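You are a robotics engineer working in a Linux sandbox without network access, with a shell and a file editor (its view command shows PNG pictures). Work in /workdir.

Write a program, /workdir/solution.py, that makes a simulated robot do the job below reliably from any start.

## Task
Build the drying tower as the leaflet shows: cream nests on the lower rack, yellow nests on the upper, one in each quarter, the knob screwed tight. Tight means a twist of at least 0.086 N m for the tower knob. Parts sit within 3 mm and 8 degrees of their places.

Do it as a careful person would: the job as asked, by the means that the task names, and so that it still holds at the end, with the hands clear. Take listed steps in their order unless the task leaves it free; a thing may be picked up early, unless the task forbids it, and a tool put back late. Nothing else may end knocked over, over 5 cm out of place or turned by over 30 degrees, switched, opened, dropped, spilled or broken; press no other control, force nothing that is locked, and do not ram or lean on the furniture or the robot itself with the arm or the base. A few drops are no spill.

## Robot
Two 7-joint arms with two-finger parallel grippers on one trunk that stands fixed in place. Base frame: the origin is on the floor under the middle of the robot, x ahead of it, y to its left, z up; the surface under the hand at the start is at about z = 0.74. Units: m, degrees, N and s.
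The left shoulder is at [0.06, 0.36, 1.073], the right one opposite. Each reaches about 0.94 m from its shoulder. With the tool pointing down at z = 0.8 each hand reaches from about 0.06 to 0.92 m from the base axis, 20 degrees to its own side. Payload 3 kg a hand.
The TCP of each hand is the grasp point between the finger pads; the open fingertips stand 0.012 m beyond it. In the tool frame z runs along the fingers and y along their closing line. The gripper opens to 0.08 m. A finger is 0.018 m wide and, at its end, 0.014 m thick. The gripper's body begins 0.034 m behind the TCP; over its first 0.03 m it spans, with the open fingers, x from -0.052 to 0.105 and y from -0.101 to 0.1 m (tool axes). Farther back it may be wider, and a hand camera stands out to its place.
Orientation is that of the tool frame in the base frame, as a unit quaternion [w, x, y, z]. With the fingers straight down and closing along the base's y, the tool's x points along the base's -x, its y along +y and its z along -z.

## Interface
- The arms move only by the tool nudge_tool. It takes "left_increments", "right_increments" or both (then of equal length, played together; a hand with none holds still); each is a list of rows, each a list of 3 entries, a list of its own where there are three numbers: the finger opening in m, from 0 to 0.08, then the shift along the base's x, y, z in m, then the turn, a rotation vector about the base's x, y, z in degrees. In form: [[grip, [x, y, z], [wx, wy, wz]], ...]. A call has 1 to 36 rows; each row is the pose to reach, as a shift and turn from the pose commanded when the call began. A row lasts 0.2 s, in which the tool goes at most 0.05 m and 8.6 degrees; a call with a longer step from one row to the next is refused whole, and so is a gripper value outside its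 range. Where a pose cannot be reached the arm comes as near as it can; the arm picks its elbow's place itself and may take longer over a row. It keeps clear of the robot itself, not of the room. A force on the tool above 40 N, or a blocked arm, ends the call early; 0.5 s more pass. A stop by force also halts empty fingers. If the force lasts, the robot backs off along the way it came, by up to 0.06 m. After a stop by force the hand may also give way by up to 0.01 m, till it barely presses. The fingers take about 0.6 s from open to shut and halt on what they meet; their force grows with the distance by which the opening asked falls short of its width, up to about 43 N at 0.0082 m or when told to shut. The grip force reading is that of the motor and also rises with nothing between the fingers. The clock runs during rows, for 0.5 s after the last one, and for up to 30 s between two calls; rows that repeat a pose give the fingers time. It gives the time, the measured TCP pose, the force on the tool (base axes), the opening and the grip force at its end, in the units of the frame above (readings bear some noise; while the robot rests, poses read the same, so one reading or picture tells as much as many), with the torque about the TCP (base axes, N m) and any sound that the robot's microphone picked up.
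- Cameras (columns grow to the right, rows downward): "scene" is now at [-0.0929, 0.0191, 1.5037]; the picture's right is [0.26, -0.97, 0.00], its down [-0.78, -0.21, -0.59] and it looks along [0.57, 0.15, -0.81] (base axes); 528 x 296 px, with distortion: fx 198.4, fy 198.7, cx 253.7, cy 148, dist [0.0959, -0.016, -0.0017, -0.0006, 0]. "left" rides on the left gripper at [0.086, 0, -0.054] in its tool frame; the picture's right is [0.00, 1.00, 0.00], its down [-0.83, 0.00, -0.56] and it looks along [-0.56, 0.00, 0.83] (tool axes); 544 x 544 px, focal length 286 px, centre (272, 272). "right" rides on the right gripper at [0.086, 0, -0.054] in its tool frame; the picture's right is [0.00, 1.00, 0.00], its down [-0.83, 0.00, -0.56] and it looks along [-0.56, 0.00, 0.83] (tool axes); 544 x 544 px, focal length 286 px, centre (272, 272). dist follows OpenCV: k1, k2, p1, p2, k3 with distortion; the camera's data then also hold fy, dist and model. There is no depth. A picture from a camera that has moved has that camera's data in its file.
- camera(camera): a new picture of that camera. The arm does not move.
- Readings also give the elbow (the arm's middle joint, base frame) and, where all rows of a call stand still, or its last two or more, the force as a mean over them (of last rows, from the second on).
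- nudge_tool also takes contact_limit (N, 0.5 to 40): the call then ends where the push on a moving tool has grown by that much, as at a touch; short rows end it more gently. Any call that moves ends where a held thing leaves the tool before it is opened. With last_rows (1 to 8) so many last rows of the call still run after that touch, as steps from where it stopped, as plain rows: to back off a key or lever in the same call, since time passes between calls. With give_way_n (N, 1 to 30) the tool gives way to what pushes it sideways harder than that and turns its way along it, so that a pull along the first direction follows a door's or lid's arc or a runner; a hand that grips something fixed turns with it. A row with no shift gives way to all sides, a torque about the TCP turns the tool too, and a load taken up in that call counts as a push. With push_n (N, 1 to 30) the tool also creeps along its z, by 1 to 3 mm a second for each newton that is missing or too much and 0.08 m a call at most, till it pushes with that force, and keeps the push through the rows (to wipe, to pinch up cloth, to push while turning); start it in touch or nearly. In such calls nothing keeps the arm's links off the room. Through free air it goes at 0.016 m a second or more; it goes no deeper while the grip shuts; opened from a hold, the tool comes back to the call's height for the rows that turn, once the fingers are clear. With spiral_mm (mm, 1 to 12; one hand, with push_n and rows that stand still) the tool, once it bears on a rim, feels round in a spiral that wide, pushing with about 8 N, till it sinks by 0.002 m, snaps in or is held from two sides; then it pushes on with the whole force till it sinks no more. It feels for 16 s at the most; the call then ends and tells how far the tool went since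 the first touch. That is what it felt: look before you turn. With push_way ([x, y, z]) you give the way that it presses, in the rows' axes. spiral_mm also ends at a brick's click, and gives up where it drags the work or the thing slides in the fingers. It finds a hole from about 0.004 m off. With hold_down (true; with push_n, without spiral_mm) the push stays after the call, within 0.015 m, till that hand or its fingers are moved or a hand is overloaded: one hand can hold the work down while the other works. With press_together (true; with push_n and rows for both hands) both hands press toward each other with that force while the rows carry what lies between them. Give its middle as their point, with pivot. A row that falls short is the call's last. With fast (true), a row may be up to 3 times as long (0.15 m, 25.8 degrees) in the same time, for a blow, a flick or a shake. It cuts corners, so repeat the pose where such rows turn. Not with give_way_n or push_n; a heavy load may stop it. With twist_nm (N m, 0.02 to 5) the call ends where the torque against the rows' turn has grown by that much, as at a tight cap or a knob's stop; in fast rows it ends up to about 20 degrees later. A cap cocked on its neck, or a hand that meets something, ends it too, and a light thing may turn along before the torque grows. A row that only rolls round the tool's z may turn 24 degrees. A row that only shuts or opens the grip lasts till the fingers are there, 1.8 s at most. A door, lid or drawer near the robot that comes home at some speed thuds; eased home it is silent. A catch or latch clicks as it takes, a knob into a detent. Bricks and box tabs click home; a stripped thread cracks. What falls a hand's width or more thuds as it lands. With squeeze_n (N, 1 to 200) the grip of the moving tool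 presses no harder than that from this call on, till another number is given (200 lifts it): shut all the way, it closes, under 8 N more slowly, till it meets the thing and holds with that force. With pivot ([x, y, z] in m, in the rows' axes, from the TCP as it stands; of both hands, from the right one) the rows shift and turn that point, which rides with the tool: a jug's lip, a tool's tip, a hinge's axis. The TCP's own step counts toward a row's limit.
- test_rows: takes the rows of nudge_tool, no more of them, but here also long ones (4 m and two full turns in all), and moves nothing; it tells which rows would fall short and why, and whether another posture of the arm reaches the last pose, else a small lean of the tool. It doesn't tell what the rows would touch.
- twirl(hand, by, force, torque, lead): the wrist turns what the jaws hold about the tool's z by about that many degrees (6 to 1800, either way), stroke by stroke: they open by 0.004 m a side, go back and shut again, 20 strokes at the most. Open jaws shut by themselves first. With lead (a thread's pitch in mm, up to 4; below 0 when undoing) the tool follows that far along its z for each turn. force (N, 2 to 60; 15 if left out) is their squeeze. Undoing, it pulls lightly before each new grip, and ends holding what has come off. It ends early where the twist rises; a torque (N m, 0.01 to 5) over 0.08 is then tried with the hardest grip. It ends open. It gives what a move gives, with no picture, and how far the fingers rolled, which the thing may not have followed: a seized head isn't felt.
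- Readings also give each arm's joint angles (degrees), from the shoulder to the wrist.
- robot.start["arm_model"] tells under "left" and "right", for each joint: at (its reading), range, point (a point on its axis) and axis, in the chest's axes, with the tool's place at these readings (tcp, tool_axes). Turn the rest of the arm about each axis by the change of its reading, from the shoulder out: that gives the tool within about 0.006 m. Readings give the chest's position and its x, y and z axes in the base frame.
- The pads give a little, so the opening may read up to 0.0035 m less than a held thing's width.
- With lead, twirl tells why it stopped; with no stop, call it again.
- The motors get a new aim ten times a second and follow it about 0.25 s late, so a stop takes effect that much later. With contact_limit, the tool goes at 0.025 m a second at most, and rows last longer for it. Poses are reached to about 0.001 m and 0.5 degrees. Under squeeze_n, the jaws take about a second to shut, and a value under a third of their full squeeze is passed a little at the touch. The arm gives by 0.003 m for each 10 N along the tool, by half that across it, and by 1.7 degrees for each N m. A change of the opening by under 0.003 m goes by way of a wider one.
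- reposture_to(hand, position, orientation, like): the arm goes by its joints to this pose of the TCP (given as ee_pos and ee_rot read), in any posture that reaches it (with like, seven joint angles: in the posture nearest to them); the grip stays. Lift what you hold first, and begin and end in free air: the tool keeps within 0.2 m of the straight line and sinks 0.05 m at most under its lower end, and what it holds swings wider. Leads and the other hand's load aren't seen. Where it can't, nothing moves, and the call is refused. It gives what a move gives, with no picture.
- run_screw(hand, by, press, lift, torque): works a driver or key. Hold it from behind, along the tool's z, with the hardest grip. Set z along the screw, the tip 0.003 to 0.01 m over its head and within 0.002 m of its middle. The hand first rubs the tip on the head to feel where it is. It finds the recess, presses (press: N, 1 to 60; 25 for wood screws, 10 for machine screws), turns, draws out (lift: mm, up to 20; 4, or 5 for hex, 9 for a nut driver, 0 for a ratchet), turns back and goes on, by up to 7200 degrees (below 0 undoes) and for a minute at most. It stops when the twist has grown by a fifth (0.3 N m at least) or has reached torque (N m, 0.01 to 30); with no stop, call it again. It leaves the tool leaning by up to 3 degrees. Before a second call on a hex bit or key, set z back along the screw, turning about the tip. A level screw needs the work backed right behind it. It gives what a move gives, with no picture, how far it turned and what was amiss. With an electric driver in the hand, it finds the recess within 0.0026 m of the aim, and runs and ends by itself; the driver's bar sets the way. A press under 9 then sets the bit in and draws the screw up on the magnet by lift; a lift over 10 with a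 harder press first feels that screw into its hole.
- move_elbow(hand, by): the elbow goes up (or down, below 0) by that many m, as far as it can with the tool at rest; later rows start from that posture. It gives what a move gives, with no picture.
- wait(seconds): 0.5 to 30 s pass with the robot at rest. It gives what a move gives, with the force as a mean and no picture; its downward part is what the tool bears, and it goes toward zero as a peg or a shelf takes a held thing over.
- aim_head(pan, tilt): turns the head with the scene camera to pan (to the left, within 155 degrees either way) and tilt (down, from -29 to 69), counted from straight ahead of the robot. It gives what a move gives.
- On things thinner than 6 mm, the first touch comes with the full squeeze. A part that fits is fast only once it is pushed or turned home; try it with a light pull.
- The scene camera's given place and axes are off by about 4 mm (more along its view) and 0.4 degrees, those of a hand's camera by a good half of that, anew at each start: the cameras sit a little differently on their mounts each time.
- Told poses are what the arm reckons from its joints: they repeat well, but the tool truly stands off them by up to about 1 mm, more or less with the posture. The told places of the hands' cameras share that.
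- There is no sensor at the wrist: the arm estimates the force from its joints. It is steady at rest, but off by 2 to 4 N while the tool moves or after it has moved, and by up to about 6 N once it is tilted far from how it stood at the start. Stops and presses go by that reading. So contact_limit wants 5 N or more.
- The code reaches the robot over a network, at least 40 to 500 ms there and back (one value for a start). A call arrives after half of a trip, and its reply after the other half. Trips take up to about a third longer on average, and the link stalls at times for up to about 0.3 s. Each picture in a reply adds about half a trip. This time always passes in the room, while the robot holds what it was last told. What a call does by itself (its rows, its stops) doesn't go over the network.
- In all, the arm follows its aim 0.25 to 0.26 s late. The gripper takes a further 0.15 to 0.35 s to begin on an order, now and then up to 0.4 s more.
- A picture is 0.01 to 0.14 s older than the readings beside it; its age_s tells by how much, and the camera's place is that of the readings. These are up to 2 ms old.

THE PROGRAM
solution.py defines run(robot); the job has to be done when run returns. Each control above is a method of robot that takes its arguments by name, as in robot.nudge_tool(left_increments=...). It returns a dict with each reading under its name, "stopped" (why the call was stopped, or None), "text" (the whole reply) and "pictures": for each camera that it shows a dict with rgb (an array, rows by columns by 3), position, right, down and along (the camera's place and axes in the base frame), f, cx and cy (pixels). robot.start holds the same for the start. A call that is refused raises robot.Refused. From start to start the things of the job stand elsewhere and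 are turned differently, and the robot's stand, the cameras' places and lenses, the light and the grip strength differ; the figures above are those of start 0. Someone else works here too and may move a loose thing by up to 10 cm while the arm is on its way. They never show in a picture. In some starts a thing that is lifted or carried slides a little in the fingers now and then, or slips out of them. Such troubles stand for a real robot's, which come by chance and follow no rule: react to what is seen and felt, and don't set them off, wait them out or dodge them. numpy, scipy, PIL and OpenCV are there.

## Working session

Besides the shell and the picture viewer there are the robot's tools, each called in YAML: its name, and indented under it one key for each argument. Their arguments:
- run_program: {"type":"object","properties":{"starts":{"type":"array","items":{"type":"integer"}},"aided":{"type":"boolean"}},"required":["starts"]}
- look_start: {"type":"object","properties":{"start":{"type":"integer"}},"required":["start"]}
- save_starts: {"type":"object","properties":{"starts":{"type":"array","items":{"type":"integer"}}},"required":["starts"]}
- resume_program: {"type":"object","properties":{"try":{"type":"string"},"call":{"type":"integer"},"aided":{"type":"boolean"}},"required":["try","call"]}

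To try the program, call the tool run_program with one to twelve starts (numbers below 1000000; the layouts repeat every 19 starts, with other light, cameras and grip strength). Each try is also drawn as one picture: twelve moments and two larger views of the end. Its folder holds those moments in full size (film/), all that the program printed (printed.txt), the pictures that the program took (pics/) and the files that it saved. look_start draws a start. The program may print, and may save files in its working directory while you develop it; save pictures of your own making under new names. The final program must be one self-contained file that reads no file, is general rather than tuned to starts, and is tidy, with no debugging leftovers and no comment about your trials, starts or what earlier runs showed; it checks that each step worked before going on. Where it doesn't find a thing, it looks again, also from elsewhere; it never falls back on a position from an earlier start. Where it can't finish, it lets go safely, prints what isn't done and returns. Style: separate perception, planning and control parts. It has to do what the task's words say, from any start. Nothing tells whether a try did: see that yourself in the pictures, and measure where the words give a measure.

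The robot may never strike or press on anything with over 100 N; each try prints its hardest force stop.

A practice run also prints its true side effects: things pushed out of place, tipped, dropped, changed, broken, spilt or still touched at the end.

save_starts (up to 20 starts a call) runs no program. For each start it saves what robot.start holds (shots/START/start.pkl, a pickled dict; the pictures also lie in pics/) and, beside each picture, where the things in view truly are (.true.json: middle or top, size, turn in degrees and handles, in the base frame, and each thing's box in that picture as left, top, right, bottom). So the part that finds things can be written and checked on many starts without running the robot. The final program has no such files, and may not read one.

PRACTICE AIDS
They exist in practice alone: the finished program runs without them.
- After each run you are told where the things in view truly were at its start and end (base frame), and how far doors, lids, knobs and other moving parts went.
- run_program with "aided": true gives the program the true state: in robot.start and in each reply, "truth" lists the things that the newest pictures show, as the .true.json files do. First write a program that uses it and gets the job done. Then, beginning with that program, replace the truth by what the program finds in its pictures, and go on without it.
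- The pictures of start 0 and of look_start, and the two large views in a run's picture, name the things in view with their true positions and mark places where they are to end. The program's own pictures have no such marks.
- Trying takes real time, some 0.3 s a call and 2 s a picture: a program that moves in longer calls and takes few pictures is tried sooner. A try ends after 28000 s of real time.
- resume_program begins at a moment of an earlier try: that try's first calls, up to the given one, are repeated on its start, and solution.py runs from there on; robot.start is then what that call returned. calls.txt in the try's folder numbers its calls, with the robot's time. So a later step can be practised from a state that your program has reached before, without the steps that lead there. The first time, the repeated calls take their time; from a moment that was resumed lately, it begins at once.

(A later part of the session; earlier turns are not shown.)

```bash
cd /workdir && cat src/2_planning.py
```

```text
# ======================================================================================
# Planning
#
# A pose of a hand is [x, y, z, yaw, lean] of its TCP; most functions take arrays of them.
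# At yaw 0 the camera is on the robot's side. The hand leans about its closing line, toward
# its camera where lean is over 0.
# ======================================================================================

SIDE = {'left': 1, 'right': -1}
FINGERS_DOWN = Rotation.from_quat([0, 1, 0, 0])
WIDE_OPEN = 0.08
HIGH = TABLE + 0.32           # a hand at this height passes over all that stands on the table
HOVER = 0.05                  # a hand looks from this far over the place where it will grip or let go
LEAST_GAP, SAFE_GAP, GOOD_GAP = 0.003, 0.011, 0.015
NEST_GRIP_IN_RACK = 0.020     # keeps the fingertips over the spokes and the camera's stalk over the rod
NEST_OPENING_IN_RACK = 0.060
FALLEN_GRIP = 0.0245          # along a fallen part's axis: high enough for the hand to lean over as it stands it up
LEAN_RANGE = (-56, 22)        # beyond these the hand or its camera meets the table


@dataclass
class World:
    """What is known."""
    tower: list = field(default_factory=list)
    loose: list = field(default_factory=list)
    room: Room = None
    open_room: Room = None                            # the room as it was when last no part was lost
    setbacks: list = field(default_factory=list)      # hands and poses at which something went wrong

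    @property
    def rod(self):
        return Part(ROD, self.tower[0].pos)

    @property
    def parts(self):
        return self.loose + self.tower + ([self.rod] if self.tower else [])

    @property
    def deck(self):
        """The top rack, or the foot before there is one."""
        return [part for part in self.tower if part.kind in (FOOT, RACK)][-1]

    @property
    def deck_nests(self):
        return [part for part in self.tower if part.kind in NESTS and part.pos[2] > self.deck.pos[2]]

    @property
    def deck_colour(self):
        return (None, CREAM, YELLOW)[sum(part.kind is RACK for part in self.tower)]

    @property
    def stack_top(self):
        return max(part.pos[2] + part.kind.height for part in self.tower if part.kind not in NESTS)

    @property
    def missing(self):
        """The kinds of part that the tower still lacks, in the leaflet's order."""
        kinds = list(LEAFLET_ORDER)
        for part in self.tower:
            kinds.remove(part.kind)
        return kinds

    @property
    def next_kind(self):
        return next(iter(self.missing), None)

    @property
    def lost(self):
        """The kinds of part that are neither on the tower nor known to lie anywhere."""
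        return [kind for kind in KINDS if self.missing.count(kind) > sum(part.kind is kind for part in self.loose)]

    def admit(self, parts):
        for part in parts:
            if part.kind in self.lost and not any(overlap(part, other) for other in self.loose + self.tower):
                self.loose.append(part)

    def add_to_tower(self, part):
        """Counts a part as done; one on the rod is taken to sit exactly in its place."""
        self.loose = [other for other in self.loose if other is not part]
        self.tower.append(part if part.kind in NESTS else replace(seat(self, part.kind), rot=part.rot))

    def on_rod(self, part):
        return apart(part.middle, self.rod.pos) < 0.015 and part.kind is not FOOT

    def on_deck(self, part):
        return apart(part.middle, self.rod.pos) < RACK_INSIDE and part.span[0] > self.deck.pos[2] + 0.001

    def move_tower(self, deck):
        """Takes over a new measurement of the deck for the whole tower and what lies on it."""
        old = replace(self.deck)
        swing = turn(wrap(deck.yaw - old.yaw, 90))
        for part in self.tower + [part for part in self.loose if self.on_deck(part)]:
            part.pos = at_height(deck.xy, old.pos[2]) + swing.apply(part.pos - old.pos)
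        self.deck.rot = swing * old.rot


# ---- What an arm can reach ----

def shoulder(hand):
    return np.array([0.06, 0.36 * SIDE[hand], 1.073])


def make_poses(pos, yaws, lean=0.0):
    poses = np.zeros((len(yaws), 5))
    poses[:, :3], poses[:, 3], poses[:, 4] = pos, yaws, lean
    return poses


def raised(poses, by):
    return poses + np.array([0, 0, by, 0, 0])


def orientation(poses):
    return Rotation.from_euler('ZY', poses[..., 3:] * [1, -1], degrees=True) * FINGERS_DOWN


def bearing(hand, poses):
    return yaw_of((poses[..., :2] - shoulder(hand)[:2]).T)


def wrist_turn(hand, poses):
    """How far the last joint is from the middle of its range."""
    return poses[..., 3] - bearing(hand, poses) + 45 * SIDE[hand]


def unwound(hand, poses):
    """The same poses, with the yaw that the wrist can take."""
    poses, twist = np.array(poses, float), wrist_turn(hand, poses)
    poses[..., 3] += wrap(twist) - twist
    return poses


def stretch(hand, poses):
    """The distance from the shoulder to the wrist."""
    along = orientation(poses).apply(UP)
    arm = poses[..., :3] - 0.207 * along - shoulder(hand)
    return np.hypot((arm * along).sum(-1), np.linalg.norm(np.cross(arm, along), axis=-1) - 0.088)


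def reaches(hand, poses):
    length, most_turn = stretch(hand, poses), np.where(np.abs(poses[..., 4]) > 40, 100, 154)
    return ((length > 0.24) & (length < 0.705) & (np.abs(wrist_turn(hand, poses)) < most_turn) &
            (SIDE[hand] * poses[..., 1] > -0.2))


def parking(hand):
    return np.array([0.38, 0.44 * SIDE[hand], HIGH, 0, 0])


def staging(hand, pose):
    """A high, upright pose on the arm's way out to a pose, with the wrist already turned for it."""
    return np.r_[shoulder(hand)[:2] + 0.5 * heading(bearing(hand, pose)), HIGH, pose[3], 0]


def easy_joints(hand, pose):
    """Roughly the joint angles for a pose with the elbow up."""
    out = bearing(hand, pose)
    return np.array([-SIDE[hand] * out, 0, 0, 130, 0, 55, SIDE[hand] * (pose[3] - out)])


# ---- How near a hand comes to things ----

def plate(xs, ys, z):
    xs, ys = (np.linspace(low, high, int((high - low) / 0.012) + 2) for low, high in (xs, ys))
    return [(x, y, z) for x in xs for y in ys]


def circle(radius, z):
    angles = np.linspace(0, 2 * np.pi, int(radius * 420) + 4, endpoint=False)
    return [(radius * np.cos(a), radius * np.sin(a), z) for a in angles]


HAND_BODY = np.array(
    plate((-0.021, 0.021), (-0.101, 0.101), -0.034) + plate((-0.052, -0.028), (-0.016, 0.016), -0.043) +
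    plate((0.070, 0.105), (-0.023, 0.023), -0.036) + plate((0.030, 0.062), (-0.016, 0.016), -0.068) +
    [(x, y, -0.07) for x in (-0.032, 0.032) for y in np.linspace(-0.1, 0.1, 11)] +
    circle(0.05, -0.11) + circle(0.06, -0.19))
WRIST = np.array(circle(0.14, -0.24))      # counts only for a hand that leans far over
FINGER = np.array([(x, y, z) for x in (-0.009, 0.009)
                   for y, z in ((0, 0.012), (0.015, 0.012), (0.016, -0.008), (0.028, -0.021))])


def hand_points(opening, load=None):
    """Points on the underside of the hand and of its load, in the tool's frame."""
    finger = FINGER + [0, opening / 2, 0]
    points = [HAND_BODY, finger, finger * [1, -1, 1]]
    if load is not None:
        rings = [point for radius in np.arange(load.kind.radius, 0, -0.018) for point in circle(radius, 0)]
        points.append(load.rot.apply(rings + circle(load.kind.radius, load.kind.height)) + load.pos)
    return np.concatenate(points)


def overlap(a, b):
    """Whether two sightings must be of the same thing."""
    level = apart(a.middle, b.middle)
    if (a.kind is RACK) != (b.kind is RACK):
        return abs(a.span[0] - b.span[0]) < 0.002 and level < 0.07
    return abs(a.middle[2] - b.middle[2]) < 0.012 and level < a.kind.radius + b.kind.radius - 0.015


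def solids(part):
    """A part as upright tubes round its middle: inner radius, outer radius and the height of the top."""
    if part.askew:
        return [(-1, np.hypot(part.kind.radius, part.kind.height / 2), part.span[1])]
    if part.kind is RACK:
        tubes = [(RACK_INSIDE, RACK.radius, RACK.height), (-1, HUB_RADIUS, RACK.height), (-1, RACK.radius, RACK_FLOOR)]
    else:
        tubes = [(-1, part.kind.radius, part.kind.height)]
    return [(inner, outer, part.pos[2] + top) for inner, outer, top in tubes]


def clearance(world, poses, points, ignore=()):
    """For each pose, the least gap between these points of the hand and anything else."""
    if np.abs(poses[:, 4]).min() > 40:
        points = np.concatenate([points, WRIST])
    placed = points @ orientation(poses).as_matrix().transpose(0, 2, 1) + poses[:, None, :3]
    gaps = np.where(placed[..., 2] < TABLE + 0.002, -1, world.room.gap(placed)).min(1)
    for part in world.parts:
        near = apart(poses, part.pos) < part.kind.radius + 0.3
        if near.any() and part not in ignore and part.kind not in ignore:
            out, z = apart(placed[near], part.middle), placed[near, :, 2]
            for inner, outer, top in solids(part):
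                gap = np.maximum(np.maximum(out - outer, inner - out), z - top).min(1)
                gaps[near] = np.minimum(gaps[near], gap)
    return gaps


@dataclass
class Option:
    cost: float
    hand: str
    pose: np.ndarray
    gap: float


def best(options):
    return min((option for option in options if option), key=lambda option: option.cost, default=None)


def best_pose(world, hand, poses, points, ignore=(), lift=HOVER, near_yaw=None):
    """The roomiest and least strained of these poses, or None if none will do."""
    poses = unwound(hand, poses)
    poses = poses[reaches(hand, poses) & reaches(hand, raised(poses, lift))]
    if not len(poses):
        return None
    gaps = clearance(world, poses, points, ignore)
    swing = wrist_turn(hand, poses) if near_yaw is None else poses[:, 3] - near_yaw
    costs = (100 * np.maximum(GOOD_GAP - gaps, 0) + 15 * np.maximum(0.035 - gaps, 0) + np.abs(poses[:, 4]) / 40 +
             20 * np.maximum(stretch(hand, poses) - 0.675, 0) + np.abs(swing) / 900)
    for failed in (pose for side, pose in world.setbacks if side == hand):
        costs += (apart(poses, failed) < 0.03) & (np.abs(wrap(poses[:, 3] - failed[3])) < 50)
    return best(Option(cost, hand, pose, gap) for cost, pose, gap in zip(costs, poses, gaps) if gap >= LEAST_GAP)


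# ---- Where to grip, and where things go ----

ALL_YAWS = np.arange(0, 360, 10)


def stands_on_table(part):
    return not part.askew and part.pos[2] < TABLE + RACK_FLOOR / 2


def in_rack(part):
    return part.kind in NESTS and not stands_on_table(part)


def opening_for(part):
    return NEST_OPENING_IN_RACK if in_rack(part) else part.kind.opening


def grip_point(part, lean=0.0):
    height = NEST_GRIP_IN_RACK if in_rack(part) else part.kind.grip_z
    return part.pos + UP * (height + 0.008 * abs(np.sin(np.radians(lean))))


def grip_yaws(part):
    """A rack is taken by its hub with the fingers between the spokes, the others any way round."""
    return part.yaw + np.arange(45, 360, 90) if part.kind is RACK else ALL_YAWS


def lowest_grip(part):
    """The lowest place for the TCP with a part on the rod, whose tip must not meet the hand."""
    point = grip_point(part)
    return point if part.kind in NESTS else at_height(point, max(point[2], ROD_TIP - 0.029))


def grasp(world, part, hand, leans=(0, 12, -12, -24, -35), near_yaw=None):
    points = hand_points(opening_for(part))
    if world.on_rod(part):
        return best_pose(world, hand, make_poses(lowest_grip(part), grip_yaws(part)), points, [part, ROD])
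    if part.askew:
        return righting_grasp(world, part, hand)
    ignore, choice = [part, ROD] if part.kind is FOOT else [part], None
    for lean in leans:
        if choice is None or choice.cost > abs(lean) / 40 + 0.3:
            poses = make_poses(grip_point(part, lean), grip_yaws(part), lean)
            choice = best([choice, best_pose(world, hand, poses, points, ignore, near_yaw=near_yaw)])
    return choice


def upright_lean(axis):
    """The lean at which a load stands upright, from its axis in the tool's frame."""
    return np.degrees(np.arctan2(-axis[0], -axis[2]))


def righting_grasp(world, part, hand):
    """A grasp of a fallen part from which the hand can best lean over to stand it up."""
    yaws = np.r_[yaw_of(part.axis) + np.array([0, 180]), grip_yaws(part)[::1 if part.kind is RACK else 3]]
    point = part.pos + part.axis * (part.kind.grip_z if part.kind in NESTS else FALLEN_GRIP)
    if part.tilt > 135:
        point = point + UP * 0.008
    options = []
    for yaw, lean in product(yaws, (22, 12, 0, -12, -24, -35)):
        lowest = part.span[0] + 0.0155 + 0.008 * abs(np.sin(np.radians(lean)))
        poses = make_poses(at_height(point, max(point[2], lowest)), [yaw], lean)
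        axis = orientation(poses[0]).inv().apply(part.axis)
        needed = upright_lean(axis)
        if abs(axis[1]) < 0.15 and (part.kind is not RACK or abs(needed) < 16):
            option = best_pose(world, hand, poses, hand_points(opening_for(part)), [part])
            tilt_left = abs(needed - np.clip(needed, *LEAN_RANGE))
            over_spoke = part.kind is RACK and abs(wrap(yaw - part.yaw, 90)) < 25
            options.append(option and replace(option, cost=option.cost + tilt_left / 8 + over_spoke))
    return best(options)


def seat(world, kind, yaw=0):
    """Where the next part belongs. For a nest, yaw tells the quarter."""
    deck = world.deck
    if kind in NESTS:
        diagonal = yaw + wrap(deck.yaw + 45 - yaw, 90)
        return Part(kind, at_height(deck.xy + NEST_CIRCLE * heading(diagonal), deck.pos[2] + RACK_FLOOR))
    return Part(kind, at_height(deck.xy, world.stack_top), turn(deck.yaw if deck.kind is RACK else 0))


def is_seated(world, part):
    """Whether a part is the next one for the rod, and sits on it as it should."""
    if part.kind is not world.next_kind or part.askew or not world.on_rod(part):
        return False
    in_line = part.kind is not RACK or world.deck.kind is FOOT or abs(wrap(part.yaw - world.deck.yaw, 90)) < 4
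    return in_line and abs(part.pos[2] - world.stack_top) < 0.004


def placing(world, kind, hand, near_yaw=None):
    """The best pose for this hand to put the next part on the tower."""
    if kind in NESTS:       # with the camera toward the rod, which is taller than the hand's other side
        yaws = [yaw for yaw in world.deck.yaw + np.arange(45, 360, 90)
                if all(apart(seat(world, kind, yaw).pos, other.pos) > 2 * kind.radius + 0.002
                       for other in world.deck_nests + [part for part in world.loose if in_rack(part)])]
    else:
        yaws = grip_yaws(seat(world, kind))
    targets = [seat(world, kind, yaw) for yaw in yaws]
    if not targets:
        return None
    poses = make_poses([lowest_grip(target) for target in targets], yaws)
    ignore = [] if kind in NESTS else [ROD, *world.tower]
    return best_pose(world, hand, poses, hand_points(opening_for(targets[0])), ignore, near_yaw=near_yaw)


def next_grasp(world):
    """Which loose part goes on next, and how it is taken."""
    kind, choices = world.next_kind, []
    for part, hand in product([part for part in world.loose if part.kind is kind and not part.askew], SIDE):
        rest = replace(world, loose=[other for other in world.loose if other is not part])
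        place = placing(rest, kind, hand)
        upright = place and grasp(world, part, hand, leans=(0,), near_yaw=place.pose[3])
        option = upright or grasp(world, part, hand)
        if option:
            cost = option.cost + (0 if upright else 1.5) - (9 if world.on_deck(part) else 0)
            choices.append((cost + apart(part.pos, world.deck.pos), part, option))
    return min(choices, key=lambda choice: choice[0])[1:] if choices else (None, None)


def nest_viewpoints(world, nest, hand, near_yaw):
    """Poses over a nest on the tower, turned to either side so that the rod does not hide it; best first."""
    over, options = at_height(nest.pos, max(nest.pos[2] + 0.07, ROD_TIP - 0.012)), []
    for swing in (-40, 40):
        poses = make_poses(over, [yaw_of(nest.xy - world.deck.xy) + swing])
        options.append(best_pose(world, hand, poses, hand_points(NEST_OPENING_IN_RACK), lift=0, near_yaw=near_yaw))
    return sorted(filter(None, options), key=lambda option: option.cost)


def close_viewpoints(world, kind, spot, hand):
    """Two poses over a spot, well turned from each other; or none."""
    points = hand_points(WIDE_OPEN)
    for rise, lean in product(np.array([0.045, 0.09, 0.14]) + kind.radius, (0, -24)):
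        first = best_pose(world, hand, make_poses(spot + UP * rise, ALL_YAWS, lean), points, lift=0)
        for swing in (90, 55) if first else ():
            poses = make_poses(spot + UP * rise, first.pose[3] + np.array([-swing, swing]), lean)
            second = best_pose(world, hand, poses, points, lift=0, near_yaw=first.pose[3])
            if second:
                return [replace(first, cost=first.cost + 20 * rise), second]
    return []


# ---- Where the tower is built, and what has to make way ----

def settled(world, part):
    """An upright part put exactly on the table or rack that it was measured to be about on."""
    floors = [TABLE] + [rack.pos[2] + RACK_FLOOR for rack in world.parts
                        if rack.kind is RACK and apart(rack.pos, part.pos) < RACK_INSIDE]
    floor = min(floors, key=lambda z: abs(z - part.pos[2]))
    rests = not part.askew and abs(floor - part.pos[2]) < 0.004
    return replace(part, pos=at_height(part.pos, floor)) if rests else part


def astray(world):
    """Loose parts that neither stand on the table nor are near their place on the tower; highest first."""
    def near_place(part):
        if part.kind is KNOB:
            return world.on_rod(part) and world.next_kind is KNOB
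        return part.kind is world.deck_colour and world.on_deck(part)

    parts = [part for part in world.loose if part.askew or not (stands_on_table(part) or near_place(part))]
    return sorted(parts, key=lambda part: -part.span[1])


def off_track(points, start, end):
    run = end[:2] - start[:2]
    along = np.clip((points[..., :2] - start[:2]) @ run / (run @ run + 1e-9), 0, 1)
    return apart(points, start[:2] + along[..., None] * run)


def crowds(part, foot, site):
    """Whether a part lies in the foot's way to a site, or under the racks there."""
    return (off_track(part.pos, foot.pos, site) < FOOT.radius + part.kind.radius + 0.008 or
            apart(part.pos, site) < RACK.radius + part.kind.radius + 0.007)


def choose_site(world):
    """A place for the tower with room for the hands and in reach of both; if it can be, where the foot is."""
    foot, room = world.tower[0], world.room

    def suits(xy, spare):
        point = np.concatenate([xy, np.full_like(xy[..., :1], TABLE + 0.06)], -1)
        reach = np.maximum(*(apart(xy, shoulder(hand)) for hand in SIDE))
        return ((reach < 0.735 - spare) & (np.abs(xy[..., 1]) < 0.14) & (room.gap(point) > 0.135 + spare) &
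                (room.bare[room.cell(point)] > FOOT.radius + spare))

    if suits(foot.xy, 0):
        return foot.xy
    cells = room.grid[::2, ::2, :2].reshape(-1, 2)
    sites = cells[suits(cells, 0.012)]

    def effort(site):
        return 8 * apart(site, foot.pos) + sum(
            crowds(part, foot, site) * (3 if part.kind is RACK else 1) for part in world.loose)

    return min(sites, key=effort, default=foot.xy)


def with_next_rack(world, site):
    """The world as it will be with the tower at this site and one more rack on it."""
    tower = [replace(part, pos=part.pos + at_height(site - world.deck.xy, 0)) for part in world.tower]
    return replace(world, tower=tower + [Part(RACK, at_height(site, world.stack_top))])


def in_the_way(world, site):
    """Loose parts that hinder the next rack, or that could not be taken once it is on."""
    future = with_next_rack(world, site)

    def hemmed_in(part):
        options = (grasp(future, part, hand, leans=(lean,)) for lean, hand in product((0, 12, -12, -24), SIDE))
        return apart(part.pos, site) < 0.22 and not any(option and option.gap > SAFE_GAP for option in options)

    last_rack = sum(part.kind is RACK for part in world.loose) == 1
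    return [part for part in world.loose if stands_on_table(part) and not (last_rack and part.kind is RACK)
            and (crowds(part, world.tower[0], site) or hemmed_in(part))]


def poses_holding(load, pos, yaws):
    """Poses that stand a load, given in the tool's frame, at pos: upright, or as nearly as the hand can lean."""
    poses = make_poses(pos, yaws, np.clip(upright_lean(load.axis), *LEAN_RANGE))
    poses[:, :3] -= orientation(poses).apply(load.pos)
    return raised(poses, -Part(load.kind, np.zeros(3), orientation(poses[0]) * load.rot).span[0])


def resting_place(world, hand, load, near, site, takers, taken=()):
    """A pose to set a load down on the table, where one of the takers will get it with an upright hand."""
    kind, room = load.kind, world.room
    cells = room.grid[::3, ::3].reshape(-1, 3)
    leaning = abs(upright_lean(load.axis)) > 40
    fits = ((room.bare[room.cell(cells)] > kind.radius + (0.04 if leaning else 0.015)) &
            (off_track(cells, world.tower[0].pos, site) > FOOT.radius + kind.radius + 0.02) &
            (apart(cells, site) > max(0.165, RACK.radius + kind.radius + 0.02)) &
            (np.min([apart(cells, shoulder(taker)) for taker in takers], axis=0) < 0.74) &
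            (apart(cells, shoulder(hand)) < 0.76))
    for spot, radius in [(other.middle, other.kind.radius) for other in world.loose] + [(spot, 0.03) for spot in taken]:
        fits &= apart(cells, spot) > radius + kind.radius + 0.025
    future = with_next_rack(world, site) if world.next_kind is RACK else world
    options, spare = [], []
    for spot in sorted(cells[fits], key=lambda cell: apart(cell, near))[::2]:
        down = best_pose(world, hand, poses_holding(load, spot, ALL_YAWS), hand_points(kind.opening))
        up = down and best(grasp(future, Part(kind, spot), taker, leans=(0,)) for taker in takers)
        spare.append(down)
        if up and up.gap > SAFE_GAP:
            options.append(replace(down, cost=down.cost + up.cost + 2 * apart(spot, near)))
            if len(options) == 12:
                break
    return best(options) or best(spare)


def calibration_pose(room, hand):
    """A low place over much bare table, where the hand can turn all round."""
    world = World(room=room)
    cells = room.grid[::6, ::6].reshape(-1, 3)
    bare = cv2.blur((room.bare > 0).astype(np.float32), (61, 61))[room.cell(cells)]
    cells = cells[np.argsort(0.3 * np.abs(apart(cells, shoulder(hand)) - 0.52) - bare)]
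    for height, cell in product((0.17, 0.25), cells[:150]):
        poses = make_poses(cell + UP * height, np.arange(0, 360, 30))
        if 0.35 < stretch(hand, poses[0]) < 0.6 and SIDE[hand] * cell[1] > -0.1:
            if clearance(world, poses, hand_points(WIDE_OPEN)).min() > 0.03:
                return poses[0]
    return np.array([0.5, 0.15 * SIDE[hand], HIGH, 0, 0])


# ---- Ways from pose to pose ----

def in_steps(waypoints, length, angle):
    """Poses along straight legs from the first waypoint on, as a list for each leg."""
    legs = []
    for start, end in zip(waypoints, waypoints[1:]):
        change = end - start
        count = int(np.ceil(max(np.linalg.norm(change[:3]) / length, np.linalg.norm(change[3:]) / angle, 0.01)))
        legs.append(start + np.outer(np.arange(1, count + 1) / count, change))
    return legs


def route(world, hand, start, end, points):
    """Waypoints for the lowest clear way: up, across (drawn back if need be) and down."""
    wanted = min(GOOD_GAP, clearance(world, np.array([start, end]), points).min() - 0.002)
    floor, fallback = max(start[2], end[2]), (-np.inf, [end])
    heights = [floor] + [z for z in TABLE + np.array([0.11, 0.14, 0.17, 0.20, 0.32]) if z > floor + 0.005]
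    ways = sorted(product(heights, (0, 0.07, 0.14), (0, 0.07, 0.14)), key=lambda way: 2 * way[0] + way[1] + way[2])
    for z, back_start, back_end in ways:
        first, last = raised(start, z - start[2]), raised(end, z - end[2])
        corners = [start, first, first - [back_start, 0, 0, 0, 0], last - [back_end, 0, 0, 0, 0], last, end]
        corners = [b for a, b in zip(corners, corners[1:]) if np.abs(b - a).max() > 1e-4] or [end]
        poses = np.concatenate(in_steps([start] + corners, 0.015, 7))
        length = stretch(hand, poses)
        if length.max() < max(0.708, length[0] + 0.002) and length.min() > 0.23:
            gap = clearance(world, poses, points).min()
            if gap >= wanted:
                return corners
            fallback = max(fallback, (gap, corners), key=lambda option: option[0])
    return fallback[1]
```

```bash
cd /workdir && cat src/3_control.py
```

```text
# ======================================================================================
# Control
# ======================================================================================

class Trouble(Exception):
    """A step did not go as planned: the robot has to let go, look round and plan anew."""


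class Arm:
    """One arm with its gripper and camera."""

    def __init__(self, robot, hand):
        self.robot, self.hand = robot, hand
        self.reply = robot.start
        self.lens = Lens()
        self.opening = WIDE_OPEN      # as commanded
        self.load = None              # the part that it holds, in the tool's frame

    def reading(self, name):
        return np.array(self.reply[f'{self.hand}_{name}'], float)

    @property
    def width(self):
        return float(self.reading('grip_width'))

    @property
    def rotation(self):
        return Rotation.from_quat(np.roll(self.reading('ee_rot'), -1))

    @property
    def pose(self):
        pos, axes = self.reading('ee_pos'), self.rotation.as_matrix()
        about = bearing(self.hand, pos) + SIDE[self.hand] * self.reading('joint angles')[6]
        yaw = about + wrap(yaw_of(axes[:, 1]) - 90 - about)
        return np.r_[pos, yaw, np.degrees(np.arctan2(axes[:2, 2] @ heading(yaw), -axes[2, 2]))]

    @property
    def points(self):
        return hand_points(self.width, self.load)

    def to_tool(self, part):
        back = self.rotation.inv()
        return Part(part.kind, back.apply(part.pos - self.pose[:3]), back * part.rot)

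    def from_tool(self, part):
        return Part(part.kind, self.rotation.apply(part.pos) + self.pose[:3], self.rotation * part.rot)

    def call(self, control, **arguments):
        try:
            self.reply = control(**arguments)
        except self.robot.Refused as refusal:
            raise Trouble(f'the {self.hand} arm refused: {str(refusal).strip()}') from None

    def send(self, shifts, turns, **options):
        """Plays rows. Returns whether they ran to their end."""
        rows = [[self.opening, shift.tolist(), spin.tolist()] for shift, spin in zip(shifts, turns)]
        self.call(self.robot.nudge_tool, **{f'{self.hand}_increments': rows}, **options)
        return not self.reply['stopped']

    def pause(self, rows, **options):
        self.send(np.zeros((rows, 3)), np.zeros((rows, 3)), **options)

    def play(self, poses, **options):
        for first in range(0, len(poses), 20):
            batch = poses[first:first + 20]
            turns = (orientation(batch) * self.rotation.inv()).as_rotvec(degrees=True)
            ended = self.send(batch[:, :3] - self.pose[:3], turns, **options)
            if self.load is not None:
                self.check_hold(wait=not ended)
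            if not ended:
                return False
            if np.linalg.norm(self.pose[:3] - batch[-1, :3]) > 0.008 or np.abs(self.pose - batch[-1])[3:].max() > 4:
                raise Trouble(f'the {self.hand} hand fell short of its goal')
        return True

    def move(self, waypoints, step=0.04):
        """Goes through free air, coming to rest at each waypoint."""
        legs = in_steps([self.pose] + list(waypoints), step, 7.5)
        if not self.play(np.concatenate([np.vstack([leg, leg[-1], leg[-1]]) for leg in legs])):
            raise Trouble(f'the {self.hand} hand was stopped: {self.reply["stopped"]}')

    def twisted_for(self, pose):
        """Whether the elbow is, or on the way to this pose would get, too far from straight up."""
        joints = self.reading('joint angles')
        drift = np.abs(joints - easy_joints(self.hand, self.pose))[[0, 2]].max()
        return drift + abs(wrist_turn(self.hand, pose) - wrist_turn(self.hand, self.pose)) / 4 > 42

    def reposture(self, pose):
        """Goes to a pose in free air by the joints, and has the elbow up there."""
        self.call(self.robot.reposture_to, hand=self.hand, position=pose[:3].tolist(),
                  orientation=np.roll(orientation(pose).as_quat(), 1).tolist(),
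                  like=easy_joints(self.hand, pose).tolist())

    def feel_to(self, pose, force=6):
        """Goes slowly to a pose. Returns False if it touched something on the way."""
        return self.play(in_steps([self.pose, pose], 0.005, 2)[0], contact_limit=force)

    def line_up(self, pose):
        """Goes to a pose nearby, as exactly as the arm can."""
        for _ in range(3):
            self.move([pose], step=0.015)
            if apart(self.pose, pose) < 0.0005:
                break

    def rise(self, by):
        self.move([raised(self.pose, by)], step=0.015)

    def shut(self, kind):
        """Grips, and checks by the fingers' distance that the part is between them."""
        self.opening = 0.0
        self.pause(1, squeeze_n=kind.squeeze)
        self.pause(2)
        if abs(self.width - kind.width) > 0.004:
            width = self.width
            self.open(kind.opening)
            raise Trouble(f'the fingers shut to {width * 1000:.0f} mm, not on the {kind.name}')

    def open(self, opening):
        self.opening, self.load = opening, None
        self.pause(1)
        self.pause(1)

    def check_hold(self, wait):
        if wait:
            self.pause(3)
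        if self.width < self.load.kind.width - 0.006:
            name, self.load = self.load.kind.name, None
            raise Trouble(f'the {name} slipped out of the fingers')

    def twirl(self, by, twist):
        """Screws in strokes and ends open. Returns whether the twist was reached."""
        self.load = None
        self.call(self.robot.twirl, hand=self.hand, by=by, force=15, torque=twist, lead=THREAD_PITCH_MM)
        self.opening = min(max(self.width, KNOB.opening), WIDE_OPEN)
        return 'rose to the torque' in (self.reply['stopped'] or '')

    def look(self):
        picture = self.robot.camera(camera=self.hand)['pictures'][self.hand]
        return View(picture, self.lens, self.pose[:3], self.width)
```

```bash
cd /workdir && cat src/4_job.py
```

```text
# ======================================================================================
# The job
# ======================================================================================

NEST_TOLERANCE = 0.0017
MAX_TROUBLES, MAX_STEPS = 5, 80

# Rounds of places to look from, each as x, y toward the hand's own side, and yaw.
OVERVIEWS = (((0.38, 0.22, 0), (0.66, 0.22, 0)),
             ((0.52, 0.10, 0), (0.55, 0.30, -80), (0.62, 0.20, -160)),
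             ((0.45, 0.34, 0), (0.55, 0.05, 70), (0.72, 0.10, 0)))

# Where a part is tried on the rod's tip: at the measured place, then round it.
PROBES = [np.zeros(2)] + [0.002 * heading(yaw) for yaw in (90, 270, 30, 210, 150, 330)]


class Builder:
    def __init__(self, robot):
        self.arms = {hand: Arm(robot, hand) for hand in SIDE}
        self.world = World()
        self.calibrated = False
        self.in_doubt = True          # whether the robot has to look round before it goes on
        self.just_surveyed = False
        self.taken_from = None        # where the part in the hand was picked up

    # ---- Getting about ----

    def follow_route(self, arm, pose):
        if self.world.room is None:
            arm.move([raised(arm.pose, max(HIGH - arm.pose[2], 0)), pose])
        else:
            arm.move(route(self.world, arm.hand, arm.pose, pose, arm.points))

    def travel(self, arm, pose):
        """Goes to a pose by a clear way. An empty arm that would twist up is straightened high over the table."""
        pose = unwound(arm.hand, pose)
        if arm.load is None and arm.twisted_for(pose):
            self.follow_route(arm, staging(arm.hand, arm.pose))
            arm.reposture(staging(arm.hand, pose))
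        self.follow_route(arm, pose)

    def park(self, arm):
        goal = parking(arm.hand)
        if np.abs(arm.pose - goal)[:3].max() > 0.01:
            self.travel(arm, goal)

    def take_turn(self, hand):
        """Gives the table to one arm."""
        for arm in self.arms.values():
            if arm.hand != hand:
                self.park(arm)
        return self.arms[hand]

    def look_from(self, hand, pose, opening):
        arm = self.take_turn(hand)
        arm.opening = opening
        self.travel(arm, pose)
        return arm.look()

    # ---- Looking round ----

    def overview(self, stations):
        """Pictures from high up, by both hands."""
        return [self.look_from(hand, np.array([x, 0.08 + side * y, HIGH + 0.02, side * yaw, 0]), WIDE_OPEN)
                for hand, side in SIDE.items() for x, y, yaw in stations]

    def calibrate(self):
        """Learns how each camera sits on its hand. Returns the pictures taken for it."""
        views = self.overview(OVERVIEWS[0])
        for arm in self.arms.values():
            arm.lens.paint = measure_paint([view for view in views if view.lens is arm.lens])
        self.world.room = Room(views, [])
        for hand in reversed(SIDE):
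            pose, close = calibration_pose(self.world.room, hand), []
            for twist in np.array([130, 45, -45, -130]) * SIDE[hand]:
                pose[3] += twist - wrist_turn(hand, pose)
                close.append(self.look_from(hand, pose, WIDE_OPEN))
            if calibrate(close + [view for view in views if view.lens is close[0].lens]) > 0.5:
                print(f'The {hand} camera could not be checked against the table.')
            views += close
        self.calibrated = True
        return views

    def find_tower(self, views):
        """Returns whether the tower's deck was seen; if not, the tower is taken to be where it was."""
        world = self.world
        kind, base = (world.deck.kind, world.deck.pos[2]) if world.tower else (FOOT, TABLE)
        sightings = [sighting for view in views for sighting in detect(kind, view, base)
                     if not world.tower or apart(sighting.part.pos, world.deck.pos) < 0.13]
        for deck in confirmed(sightings, views, [])[:1]:
            world.tower = world.tower or [deck]
            world.move_tower(deck)
            return True
        return False

    def take_stock(self, views):
        """Finds the tower, and the loose parts that stand on the table or in a rack."""
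        world = self.world
        world.loose = []
        if self.find_tower(views):
            world.tower = [part for part in world.tower if part not in world.deck_nests]
        if world.tower:
            for kind in world.lost:
                world.admit(find_on_table(kind, views, world.tower + [world.rod]))
            for rack in [part for part in [world.deck] + world.loose if part.kind is RACK]:
                for kind in (kind for kind in world.lost if kind in NESTS):
                    world.admit(find_in_rack(kind, rack, views, [world.rod]))
            world.room = Room(views, world.parts)
        print('stock', [(part.kind.name[:3], *part.pos.round(3).tolist()) for part in world.loose], [k.name for k in world.lost])

    def find_fallen(self, views):
        """Looks from near by wherever the colour of a lost part shows."""
        world = self.world
        for kind in world.lost:
            for spot in likely_spots(kind, views, world.parts, world.open_room):
                choices = [close_viewpoints(world, kind, spot, hand) for hand in SIDE]
                if kind in world.lost and any(choices):
                    options = min(filter(None, choices), key=lambda options: options[0].cost + options[1].cost)
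                    close = [self.look_from(option.hand, option.pose, WIDE_OPEN) for option in options]
                    part = find_any_way_up(kind, spot, close, world.parts)
                    print('fallen', kind.name, spot.round(3), part and (part.middle.round(4), part.axis.round(2)))
                    if part is not None:
                        world.admit([settled(world, part)])
                        world.room = Room(views + close, world.parts)

    def survey(self, views):
        """Takes stock from these pictures, and from more as long as a part is lost."""
        world = self.world
        for stations in (*OVERVIEWS[1:], None):
            self.take_stock(views)
            if world.lost and world.open_room:
                self.find_fallen(views)
            if not stations or not world.lost or any(part.kind is RACK for part in astray(world)):
                break
            views = views + self.overview(stations)
        if not world.tower:
            raise Trouble('the foot is not to be seen')
        if not world.lost:
            world.open_room = world.room
        for part in sorted(world.loose, key=lambda part: part.kind not in NESTS):
            if part.kind is world.deck_colour and world.on_deck(part) and not part.askew:
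                self.inspect_nest(part, SIDE)
            elif part.kind is not KNOB and is_seated(world, part):
                world.add_to_tower(part)
        self.in_doubt, self.just_surveyed = False, True

    # ---- Checks on the way ----

    def locate_tower(self, view, covers=()):
        world, expected = self.world, replace(self.world.deck)
        sighting = fit(expected, view, covers=[world.rod, *covers])
        if sighting.good:
            world.move_tower(sighting.part)
        if not (sighting.good and sighting.bears_out(expected, 0.014)):
            raise Trouble('the tower is not where it was')

    def check_nests(self, view, covers=()):
        for nest in self.world.deck_nests:
            sighting = fit(nest, view, covers=[self.world.rod, *covers])
            if sighting.seen > 0.8 and not sighting.bears_out(nest, 0.005):
                raise Trouble(f'a {nest.kind.name} has left its place')

    def check_round(self, view, part, reach):
        if not self.just_surveyed and self.world.room.strangers(view, self.world.parts, part.xy, reach):
            raise Trouble(f'something new lies by the {part.kind.name}')

    def check_load(self, arm, view):
        """Follows a part that has slid down between the fingers."""
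        held = arm.from_tool(arm.load)
        sighting = fit(held, view, covers=[self.world.rod], moves=0.4 * UP_AND_DOWN)
        print(f'   in hand {held.kind.name} {(sighting.part.pos - held.pos)[2] * 1000:.1f} m{sighting.match:.2f}')
        if sighting.match > 0.6 and abs(sighting.part.pos[2] - held.pos[2]) > 0.002:
            arm.load = arm.to_tool(sighting.part)

    # ---- Picking up and setting down ----

    def reach_for(self, part, option):
        """Brings the open fingers round a part, correcting its place on the way."""
        world, arm, kind, planned = self.world, self.arms[option.hand], part.kind, replace(part)
        view = self.look_from(arm.hand, raised(option.pose, HOVER), opening_for(part))
        covers = [] if kind is FOOT or (kind is KNOB and world.on_rod(part)) else [world.rod]
        sighting = fit(part, view, covers=covers)
        if world.on_deck(part) and kind is not RACK and sighting.seen < 0.6:
            self.locate_tower(view)
        elif sighting.bears_out(part, 0.014):
            part.pos, part.rot = sighting.part.pos, sighting.part.rot
        else:
            raise Trouble(f'the {kind.name} is not where it was')
        self.check_round(view, part, kind.radius + 0.04)
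        pose = option.pose + np.r_[part.xy - planned.xy, 0, wrap(part.yaw - planned.yaw), 0]
        arm.move([raised(pose, 0.035)], step=0.015)
        if not arm.feel_to(pose):
            raise Trouble(f'the hand touched something on its way to the {kind.name}')
        if stands_on_table(part):
            sighting = fit(part, arm.look(), covers=covers)
            if sighting.match < 0.3 or apart(sighting.part.pos, part.pos) > 0.006:
                raise Trouble(f'the {kind.name} has moved')
        return arm

    def pick(self, part, option, lift=HOVER):
        arm = self.reach_for(part, option)
        arm.shut(part.kind)
        arm.load = arm.to_tool(part)
        arm.load.pos[1] = 0
        self.taken_from = part.pos
        if part.kind is not FOOT:
            self.world.loose.remove(part)
        arm.rise(max(lift, ROD_TIP + 0.02 - part.pos[2]) if self.world.on_rod(part) else lift)
        return arm

    def lower_onto_table(self, arm, spot, yaw, regardless):
        """Returns whether the load got down to the table there; unless regardless, it is lifted again if not."""
        world, kind = self.world, arm.load.kind
        self.travel(arm, raised(poses_holding(arm.load, spot, [yaw])[0], HOVER))
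        view = arm.look()
        self.check_load(arm, view)
        in_view = world.parts + [arm.from_tool(arm.load)]
        if regardless or not world.room.strangers(view, in_view, spot[:2], kind.radius + 0.015):
            pose = unwound(arm.hand, poses_holding(arm.load, spot, [yaw])[0])
            arm.feel_to(raised(pose, 0.0015 if kind in NESTS else -0.002), force=5)
            if regardless or arm.pose[2] < pose[2] + 0.007:
                return True
            arm.rise(HOVER)
        return False

    def set_down(self, arm, site, takers):
        """Stands the held part on a free place on the table."""
        world, kind, taken = self.world, arm.load.kind, []
        for last_try in (False, False, False, True):
            option = resting_place(world, arm.hand, arm.load, self.taken_from, site, takers, taken)
            pose = option.pose if option else arm.pose
            taken.append(at_height(pose[:3] + orientation(pose).apply(arm.load.pos), TABLE))
            if self.lower_onto_table(arm, taken[-1], pose[3], regardless=last_try or not option):
                break
        part = Part(kind, taken[-1], turn(arm.from_tool(arm.load).yaw))
        arm.open(kind.opening)
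        arm.rise(HOVER)
        sighting = fit(part, arm.look(), covers=[world.rod])
        if not (sighting.good and sighting.bears_out(part, 0.014)):
            raise Trouble(f'the {kind.name} does not stand where it was set down')
        world.loose.append(sighting.part)

    def move_foot(self, site):
        world = self.world
        foot = world.tower[0]
        options = [grasp(world, foot, hand, leans=(0,)) for hand in SIDE]
        option = best(option for option in options if option and reaches(option.hand, np.r_[site, option.pose[2:]]))
        if option is None:
            raise Trouble('neither hand can move the foot')
        arm = self.pick(foot, option, lift=0.007)
        if not arm.feel_to(np.r_[arm.pose[:2] + site - foot.xy, arm.pose[2:]], force=9):
            print('The foot met something on its way.')
        arm.feel_to(raised(arm.pose, -0.006), force=8)
        foot.pos = at_height(arm.from_tool(arm.load).pos, TABLE)
        arm.open(FOOT.opening)
        arm.rise(HOVER)
        self.locate_tower(arm.look())

    # ---- Adding to the tower ----

    def bring_over(self, arm, yaw, height):
        """Carries the load to this height over its seat, and measures both again there."""
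        kind = arm.load.kind
        self.travel(arm, poses_holding(arm.load, at_height(seat(self.world, kind, yaw).pos, height), [yaw])[0])
        view = arm.look()
        self.check_load(arm, view)
        if kind is not RACK:
            self.locate_tower(view, [arm.from_tool(arm.load)])
        return seat(self.world, kind, yaw)

    def lay_nest(self, arm, yaw):
        world, kind = self.world, arm.load.kind
        target = self.bring_over(arm, yaw, world.deck.pos[2] + HOVER)
        pose = poses_holding(arm.load, target.pos + UP * 0.001, [yaw_of(target.xy - world.deck.xy)])[0]
        pose = unwound(arm.hand, pose)
        pose[2] = max(pose[2], grip_point(target)[2])
        arm.line_up(raised(pose, 0.02))
        arm.feel_to(pose, force=5)
        if arm.pose[2] > pose[2] + 0.004:
            raise Trouble(f'something is in the way of the {kind.name}')
        arm.open(NEST_OPENING_IN_RACK)
        arm.rise(HOVER)
        world.loose.append(target)
        self.inspect_nest(target, [arm.hand])

    def inspect_nest(self, nest, hands):
        """Measures a nest on the tower from near by, and counts it as done if it lies in its place."""
        world, errors = self.world, []
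        choices = [nest_viewpoints(world, nest, hand, self.arms[hand].pose[3]) for hand in hands]
        if not any(choices):
            raise Trouble(f'the {nest.kind.name} cannot be seen from near by')
        for option in min(filter(None, choices), key=lambda options: options[0].cost - 5 * len(options)):
            view = self.look_from(option.hand, option.pose, NEST_OPENING_IN_RACK)
            self.locate_tower(view)
            sighting = fit(nest, view, covers=[world.rod])
            if not sighting.bears_out(nest, 0.014):
                raise Trouble(f'the {nest.kind.name} does not lie flat in its quarter')
            place = seat(world, nest.kind, yaw_of(nest.xy - world.deck.xy)).pos
            errors.append(sighting.part.pos - place)
            nest.pos = place + np.mean(errors, axis=0)
        miss = np.linalg.norm(np.mean(errors, axis=0))
        print(f'A {nest.kind.name} lies {miss * 1000:.1f} mm from its place.')
        if miss < NEST_TOLERANCE:
            world.add_to_tower(nest)

    def meet_rod(self, arm, yaw, depth, enough):
        """Lowers the load over the rod's tip by up to depth, feeling round till it goes deep enough."""
        target = self.bring_over(arm, yaw, ROD_TIP + 0.02)
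        for probe in PROBES:
            pose = unwound(arm.hand, poses_holding(arm.load, at_height(target.xy + probe, ROD_TIP), [yaw])[0])
            arm.line_up(raised(pose, 0.005))
            arm.feel_to(np.r_[pose[:2], max(pose[2] - depth, ROD_TIP - 0.029), pose[3:]], force=5)
            reached = pose[2] - arm.pose[2]
            print(f'The {target.kind.name} went {reached * 1000:.1f} mm down the rod.')
            if reached > enough:
                return reached
            arm.rise(reached + 0.005)
        raise Trouble(f'the {target.kind.name} missed the rod')

    def slide_on(self, arm, yaw):
        world, kind = self.world, arm.load.kind
        depth = self.meet_rod(arm, yaw, ROD_TIP - world.stack_top + 0.002, enough=0.009)
        held = arm.from_tool(arm.load)
        if kind is RACK and depth > 0.03 and not rod_shows(held, arm.look()):
            raise Trouble('the rack missed the rod')
        arm.open(kind.opening)
        arm.rise(ROD_TIP + 0.04 - arm.pose[2])
        target = replace(seat(world, kind), rot=turn(held.yaw))
        if kind is RACK:
            sighting = fit(target, arm.look(), covers=[world.rod], moves=MOVES[[0, 1, 2, 5]])
        else:
            sighting = fit(target, arm.look(), moves=UP_AND_DOWN)
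        print(f'seated {sighting.part.pos - target.pos} {sighting.match}')
        if not (sighting.bears_out(target, 0.006) and is_seated(world, sighting.part)):
            raise Trouble(f'the {kind.name} is not seated')
        world.add_to_tower(sighting.part)

    def tighten(self, arm):
        """Screws home the knob, which is on the rod and between the fingers."""
        world = self.world
        tight = any(arm.twirl(1080, TIGHT_TWIST) for _ in range(6))
        arm.open(KNOB.opening)
        arm.rise(HOVER)
        view = arm.look()
        self.locate_tower(view)
        target = seat(world, KNOB)
        sighting = fit(target, view, moves=UP_AND_DOWN)
        print(f'seated {sighting.part.pos[2] - world.stack_top} {sighting.match} {tight}')
        if not (tight and sighting.bears_out(target, 0.003)):
            raise Trouble('the knob is not screwed home')
        world.add_to_tower(target)
        self.check_nests(view, [target])

    # ---- The order of things ----

    def move_aside(self, parts, site):
        """Stands the first of these parts that a hand can take on the table. Returns whether there was one."""
        for part in parts:
            option = best(grasp(self.world, part, hand) for hand in SIDE)
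            if option:
                print(f'Moving a {part.kind.name} aside.')
                self.set_down(self.pick(part, option), site, list(SIDE))
                return True
        return False

    def make_room(self):
        """Does one thing that the next rack has to wait for. Returns False if there is none."""
        world = self.world
        site = choose_site(world) if len(world.tower) == 1 else world.deck.xy
        if self.move_aside(in_the_way(world, site), site):
            return True
        if apart(site, world.deck.pos) > 0:
            print('Moving the foot to where both hands can work on it.')
            self.move_foot(site)
            return True
        return False

    def look_ahead(self, place):
        """A rack in the hand hides the tower, so the hand looks at the tower first."""
        view = self.look_from(place.hand, raised(place.pose, ROD_TIP + 0.03 - place.pose[2]), RACK.opening)
        self.locate_tower(view)
        self.check_nests(view)
        self.check_round(view, self.world.deck, RACK.radius + 0.02)

    def add_next(self):
        world, kind = self.world, self.world.next_kind
        part, option = next_grasp(world)
        if part is None:
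            raise Trouble(f'no {kind.name} can be reached')
        if kind is KNOB and world.on_rod(part):
            arm = self.reach_for(part, option)
            world.loose.remove(part)
            return self.tighten(arm)
        place = placing(world, kind, option.hand) if kind is RACK else None
        if place:
            self.look_ahead(place)
        arm = self.pick(part, option)
        place = place or placing(world, kind, arm.hand, arm.pose[3])
        if place is None or option.pose[4] != 0:
            print(f'Bringing a {kind.name} nearer.')
            self.set_down(arm, world.deck.xy, [hand for hand in SIDE if placing(world, kind, hand)] or list(SIDE))
        elif kind in NESTS:
            self.lay_nest(arm, place.pose[3])
        elif kind is KNOB:
            self.meet_rod(arm, place.pose[3], 0.008, enough=0.001)
            self.tighten(arm)
        else:
            self.slide_on(arm, place.pose[3])

    def step(self):
        world = self.world
        if self.move_aside(astray(world), world.deck.xy):
            self.in_doubt = True
        elif not (world.next_kind is RACK and self.make_room()):
            self.add_next()
        self.just_surveyed = False

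    def let_go(self):
        """Sets down what a hand still holds, and takes both hands out of the way."""
        world = self.world
        for arm in sorted(self.arms.values(), key=lambda arm: arm.pose[2]):
            if arm.opening == 0 and (arm.load is None or arm.load.kind is FOOT):
                arm.open(min(arm.width + 0.02, WIDE_OPEN))
            over_tower = world.tower and apart(arm.pose, world.deck.pos) < 0.1
            clear = ROD_TIP + 0.055 if over_tower else TABLE + 0.065
            if arm.pose[2] < clear - 0.005:
                arm.rise(clear - arm.pose[2])
            if arm.load is not None:
                self.set_down(arm, world.deck.xy, list(SIDE))
            self.park(arm)

    def note(self, trouble):
        print(f'Trouble: {trouble}.')
        arm = min(self.arms.values(), key=lambda arm: arm.pose[2])
        self.world.setbacks.append((arm.hand, arm.pose))
        self.in_doubt = True

    def build(self):
        for _ in range(MAX_STEPS):
            try:
                if not self.calibrated:
                    self.survey(self.calibrate())
                elif self.in_doubt:
                    self.let_go()
                    self.survey(self.overview(OVERVIEWS[0]))
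                if self.world.next_kind is None:
                    return
                self.step()
            except Trouble as trouble:
                self.note(trouble)
                if len(self.world.setbacks) > MAX_TROUBLES:
                    return

    def finish(self):
        for _ in range(3):
            try:
                return self.let_go()
            except Trouble as trouble:
                self.note(trouble)


def run(robot):
    builder = Builder(robot)
    builder.build()
    builder.finish()
    left = [kind.name for kind in builder.world.missing]
    print(f'Not done: {", ".join(left)}.' if left else 'The tower is built and its knob is tight.')
```

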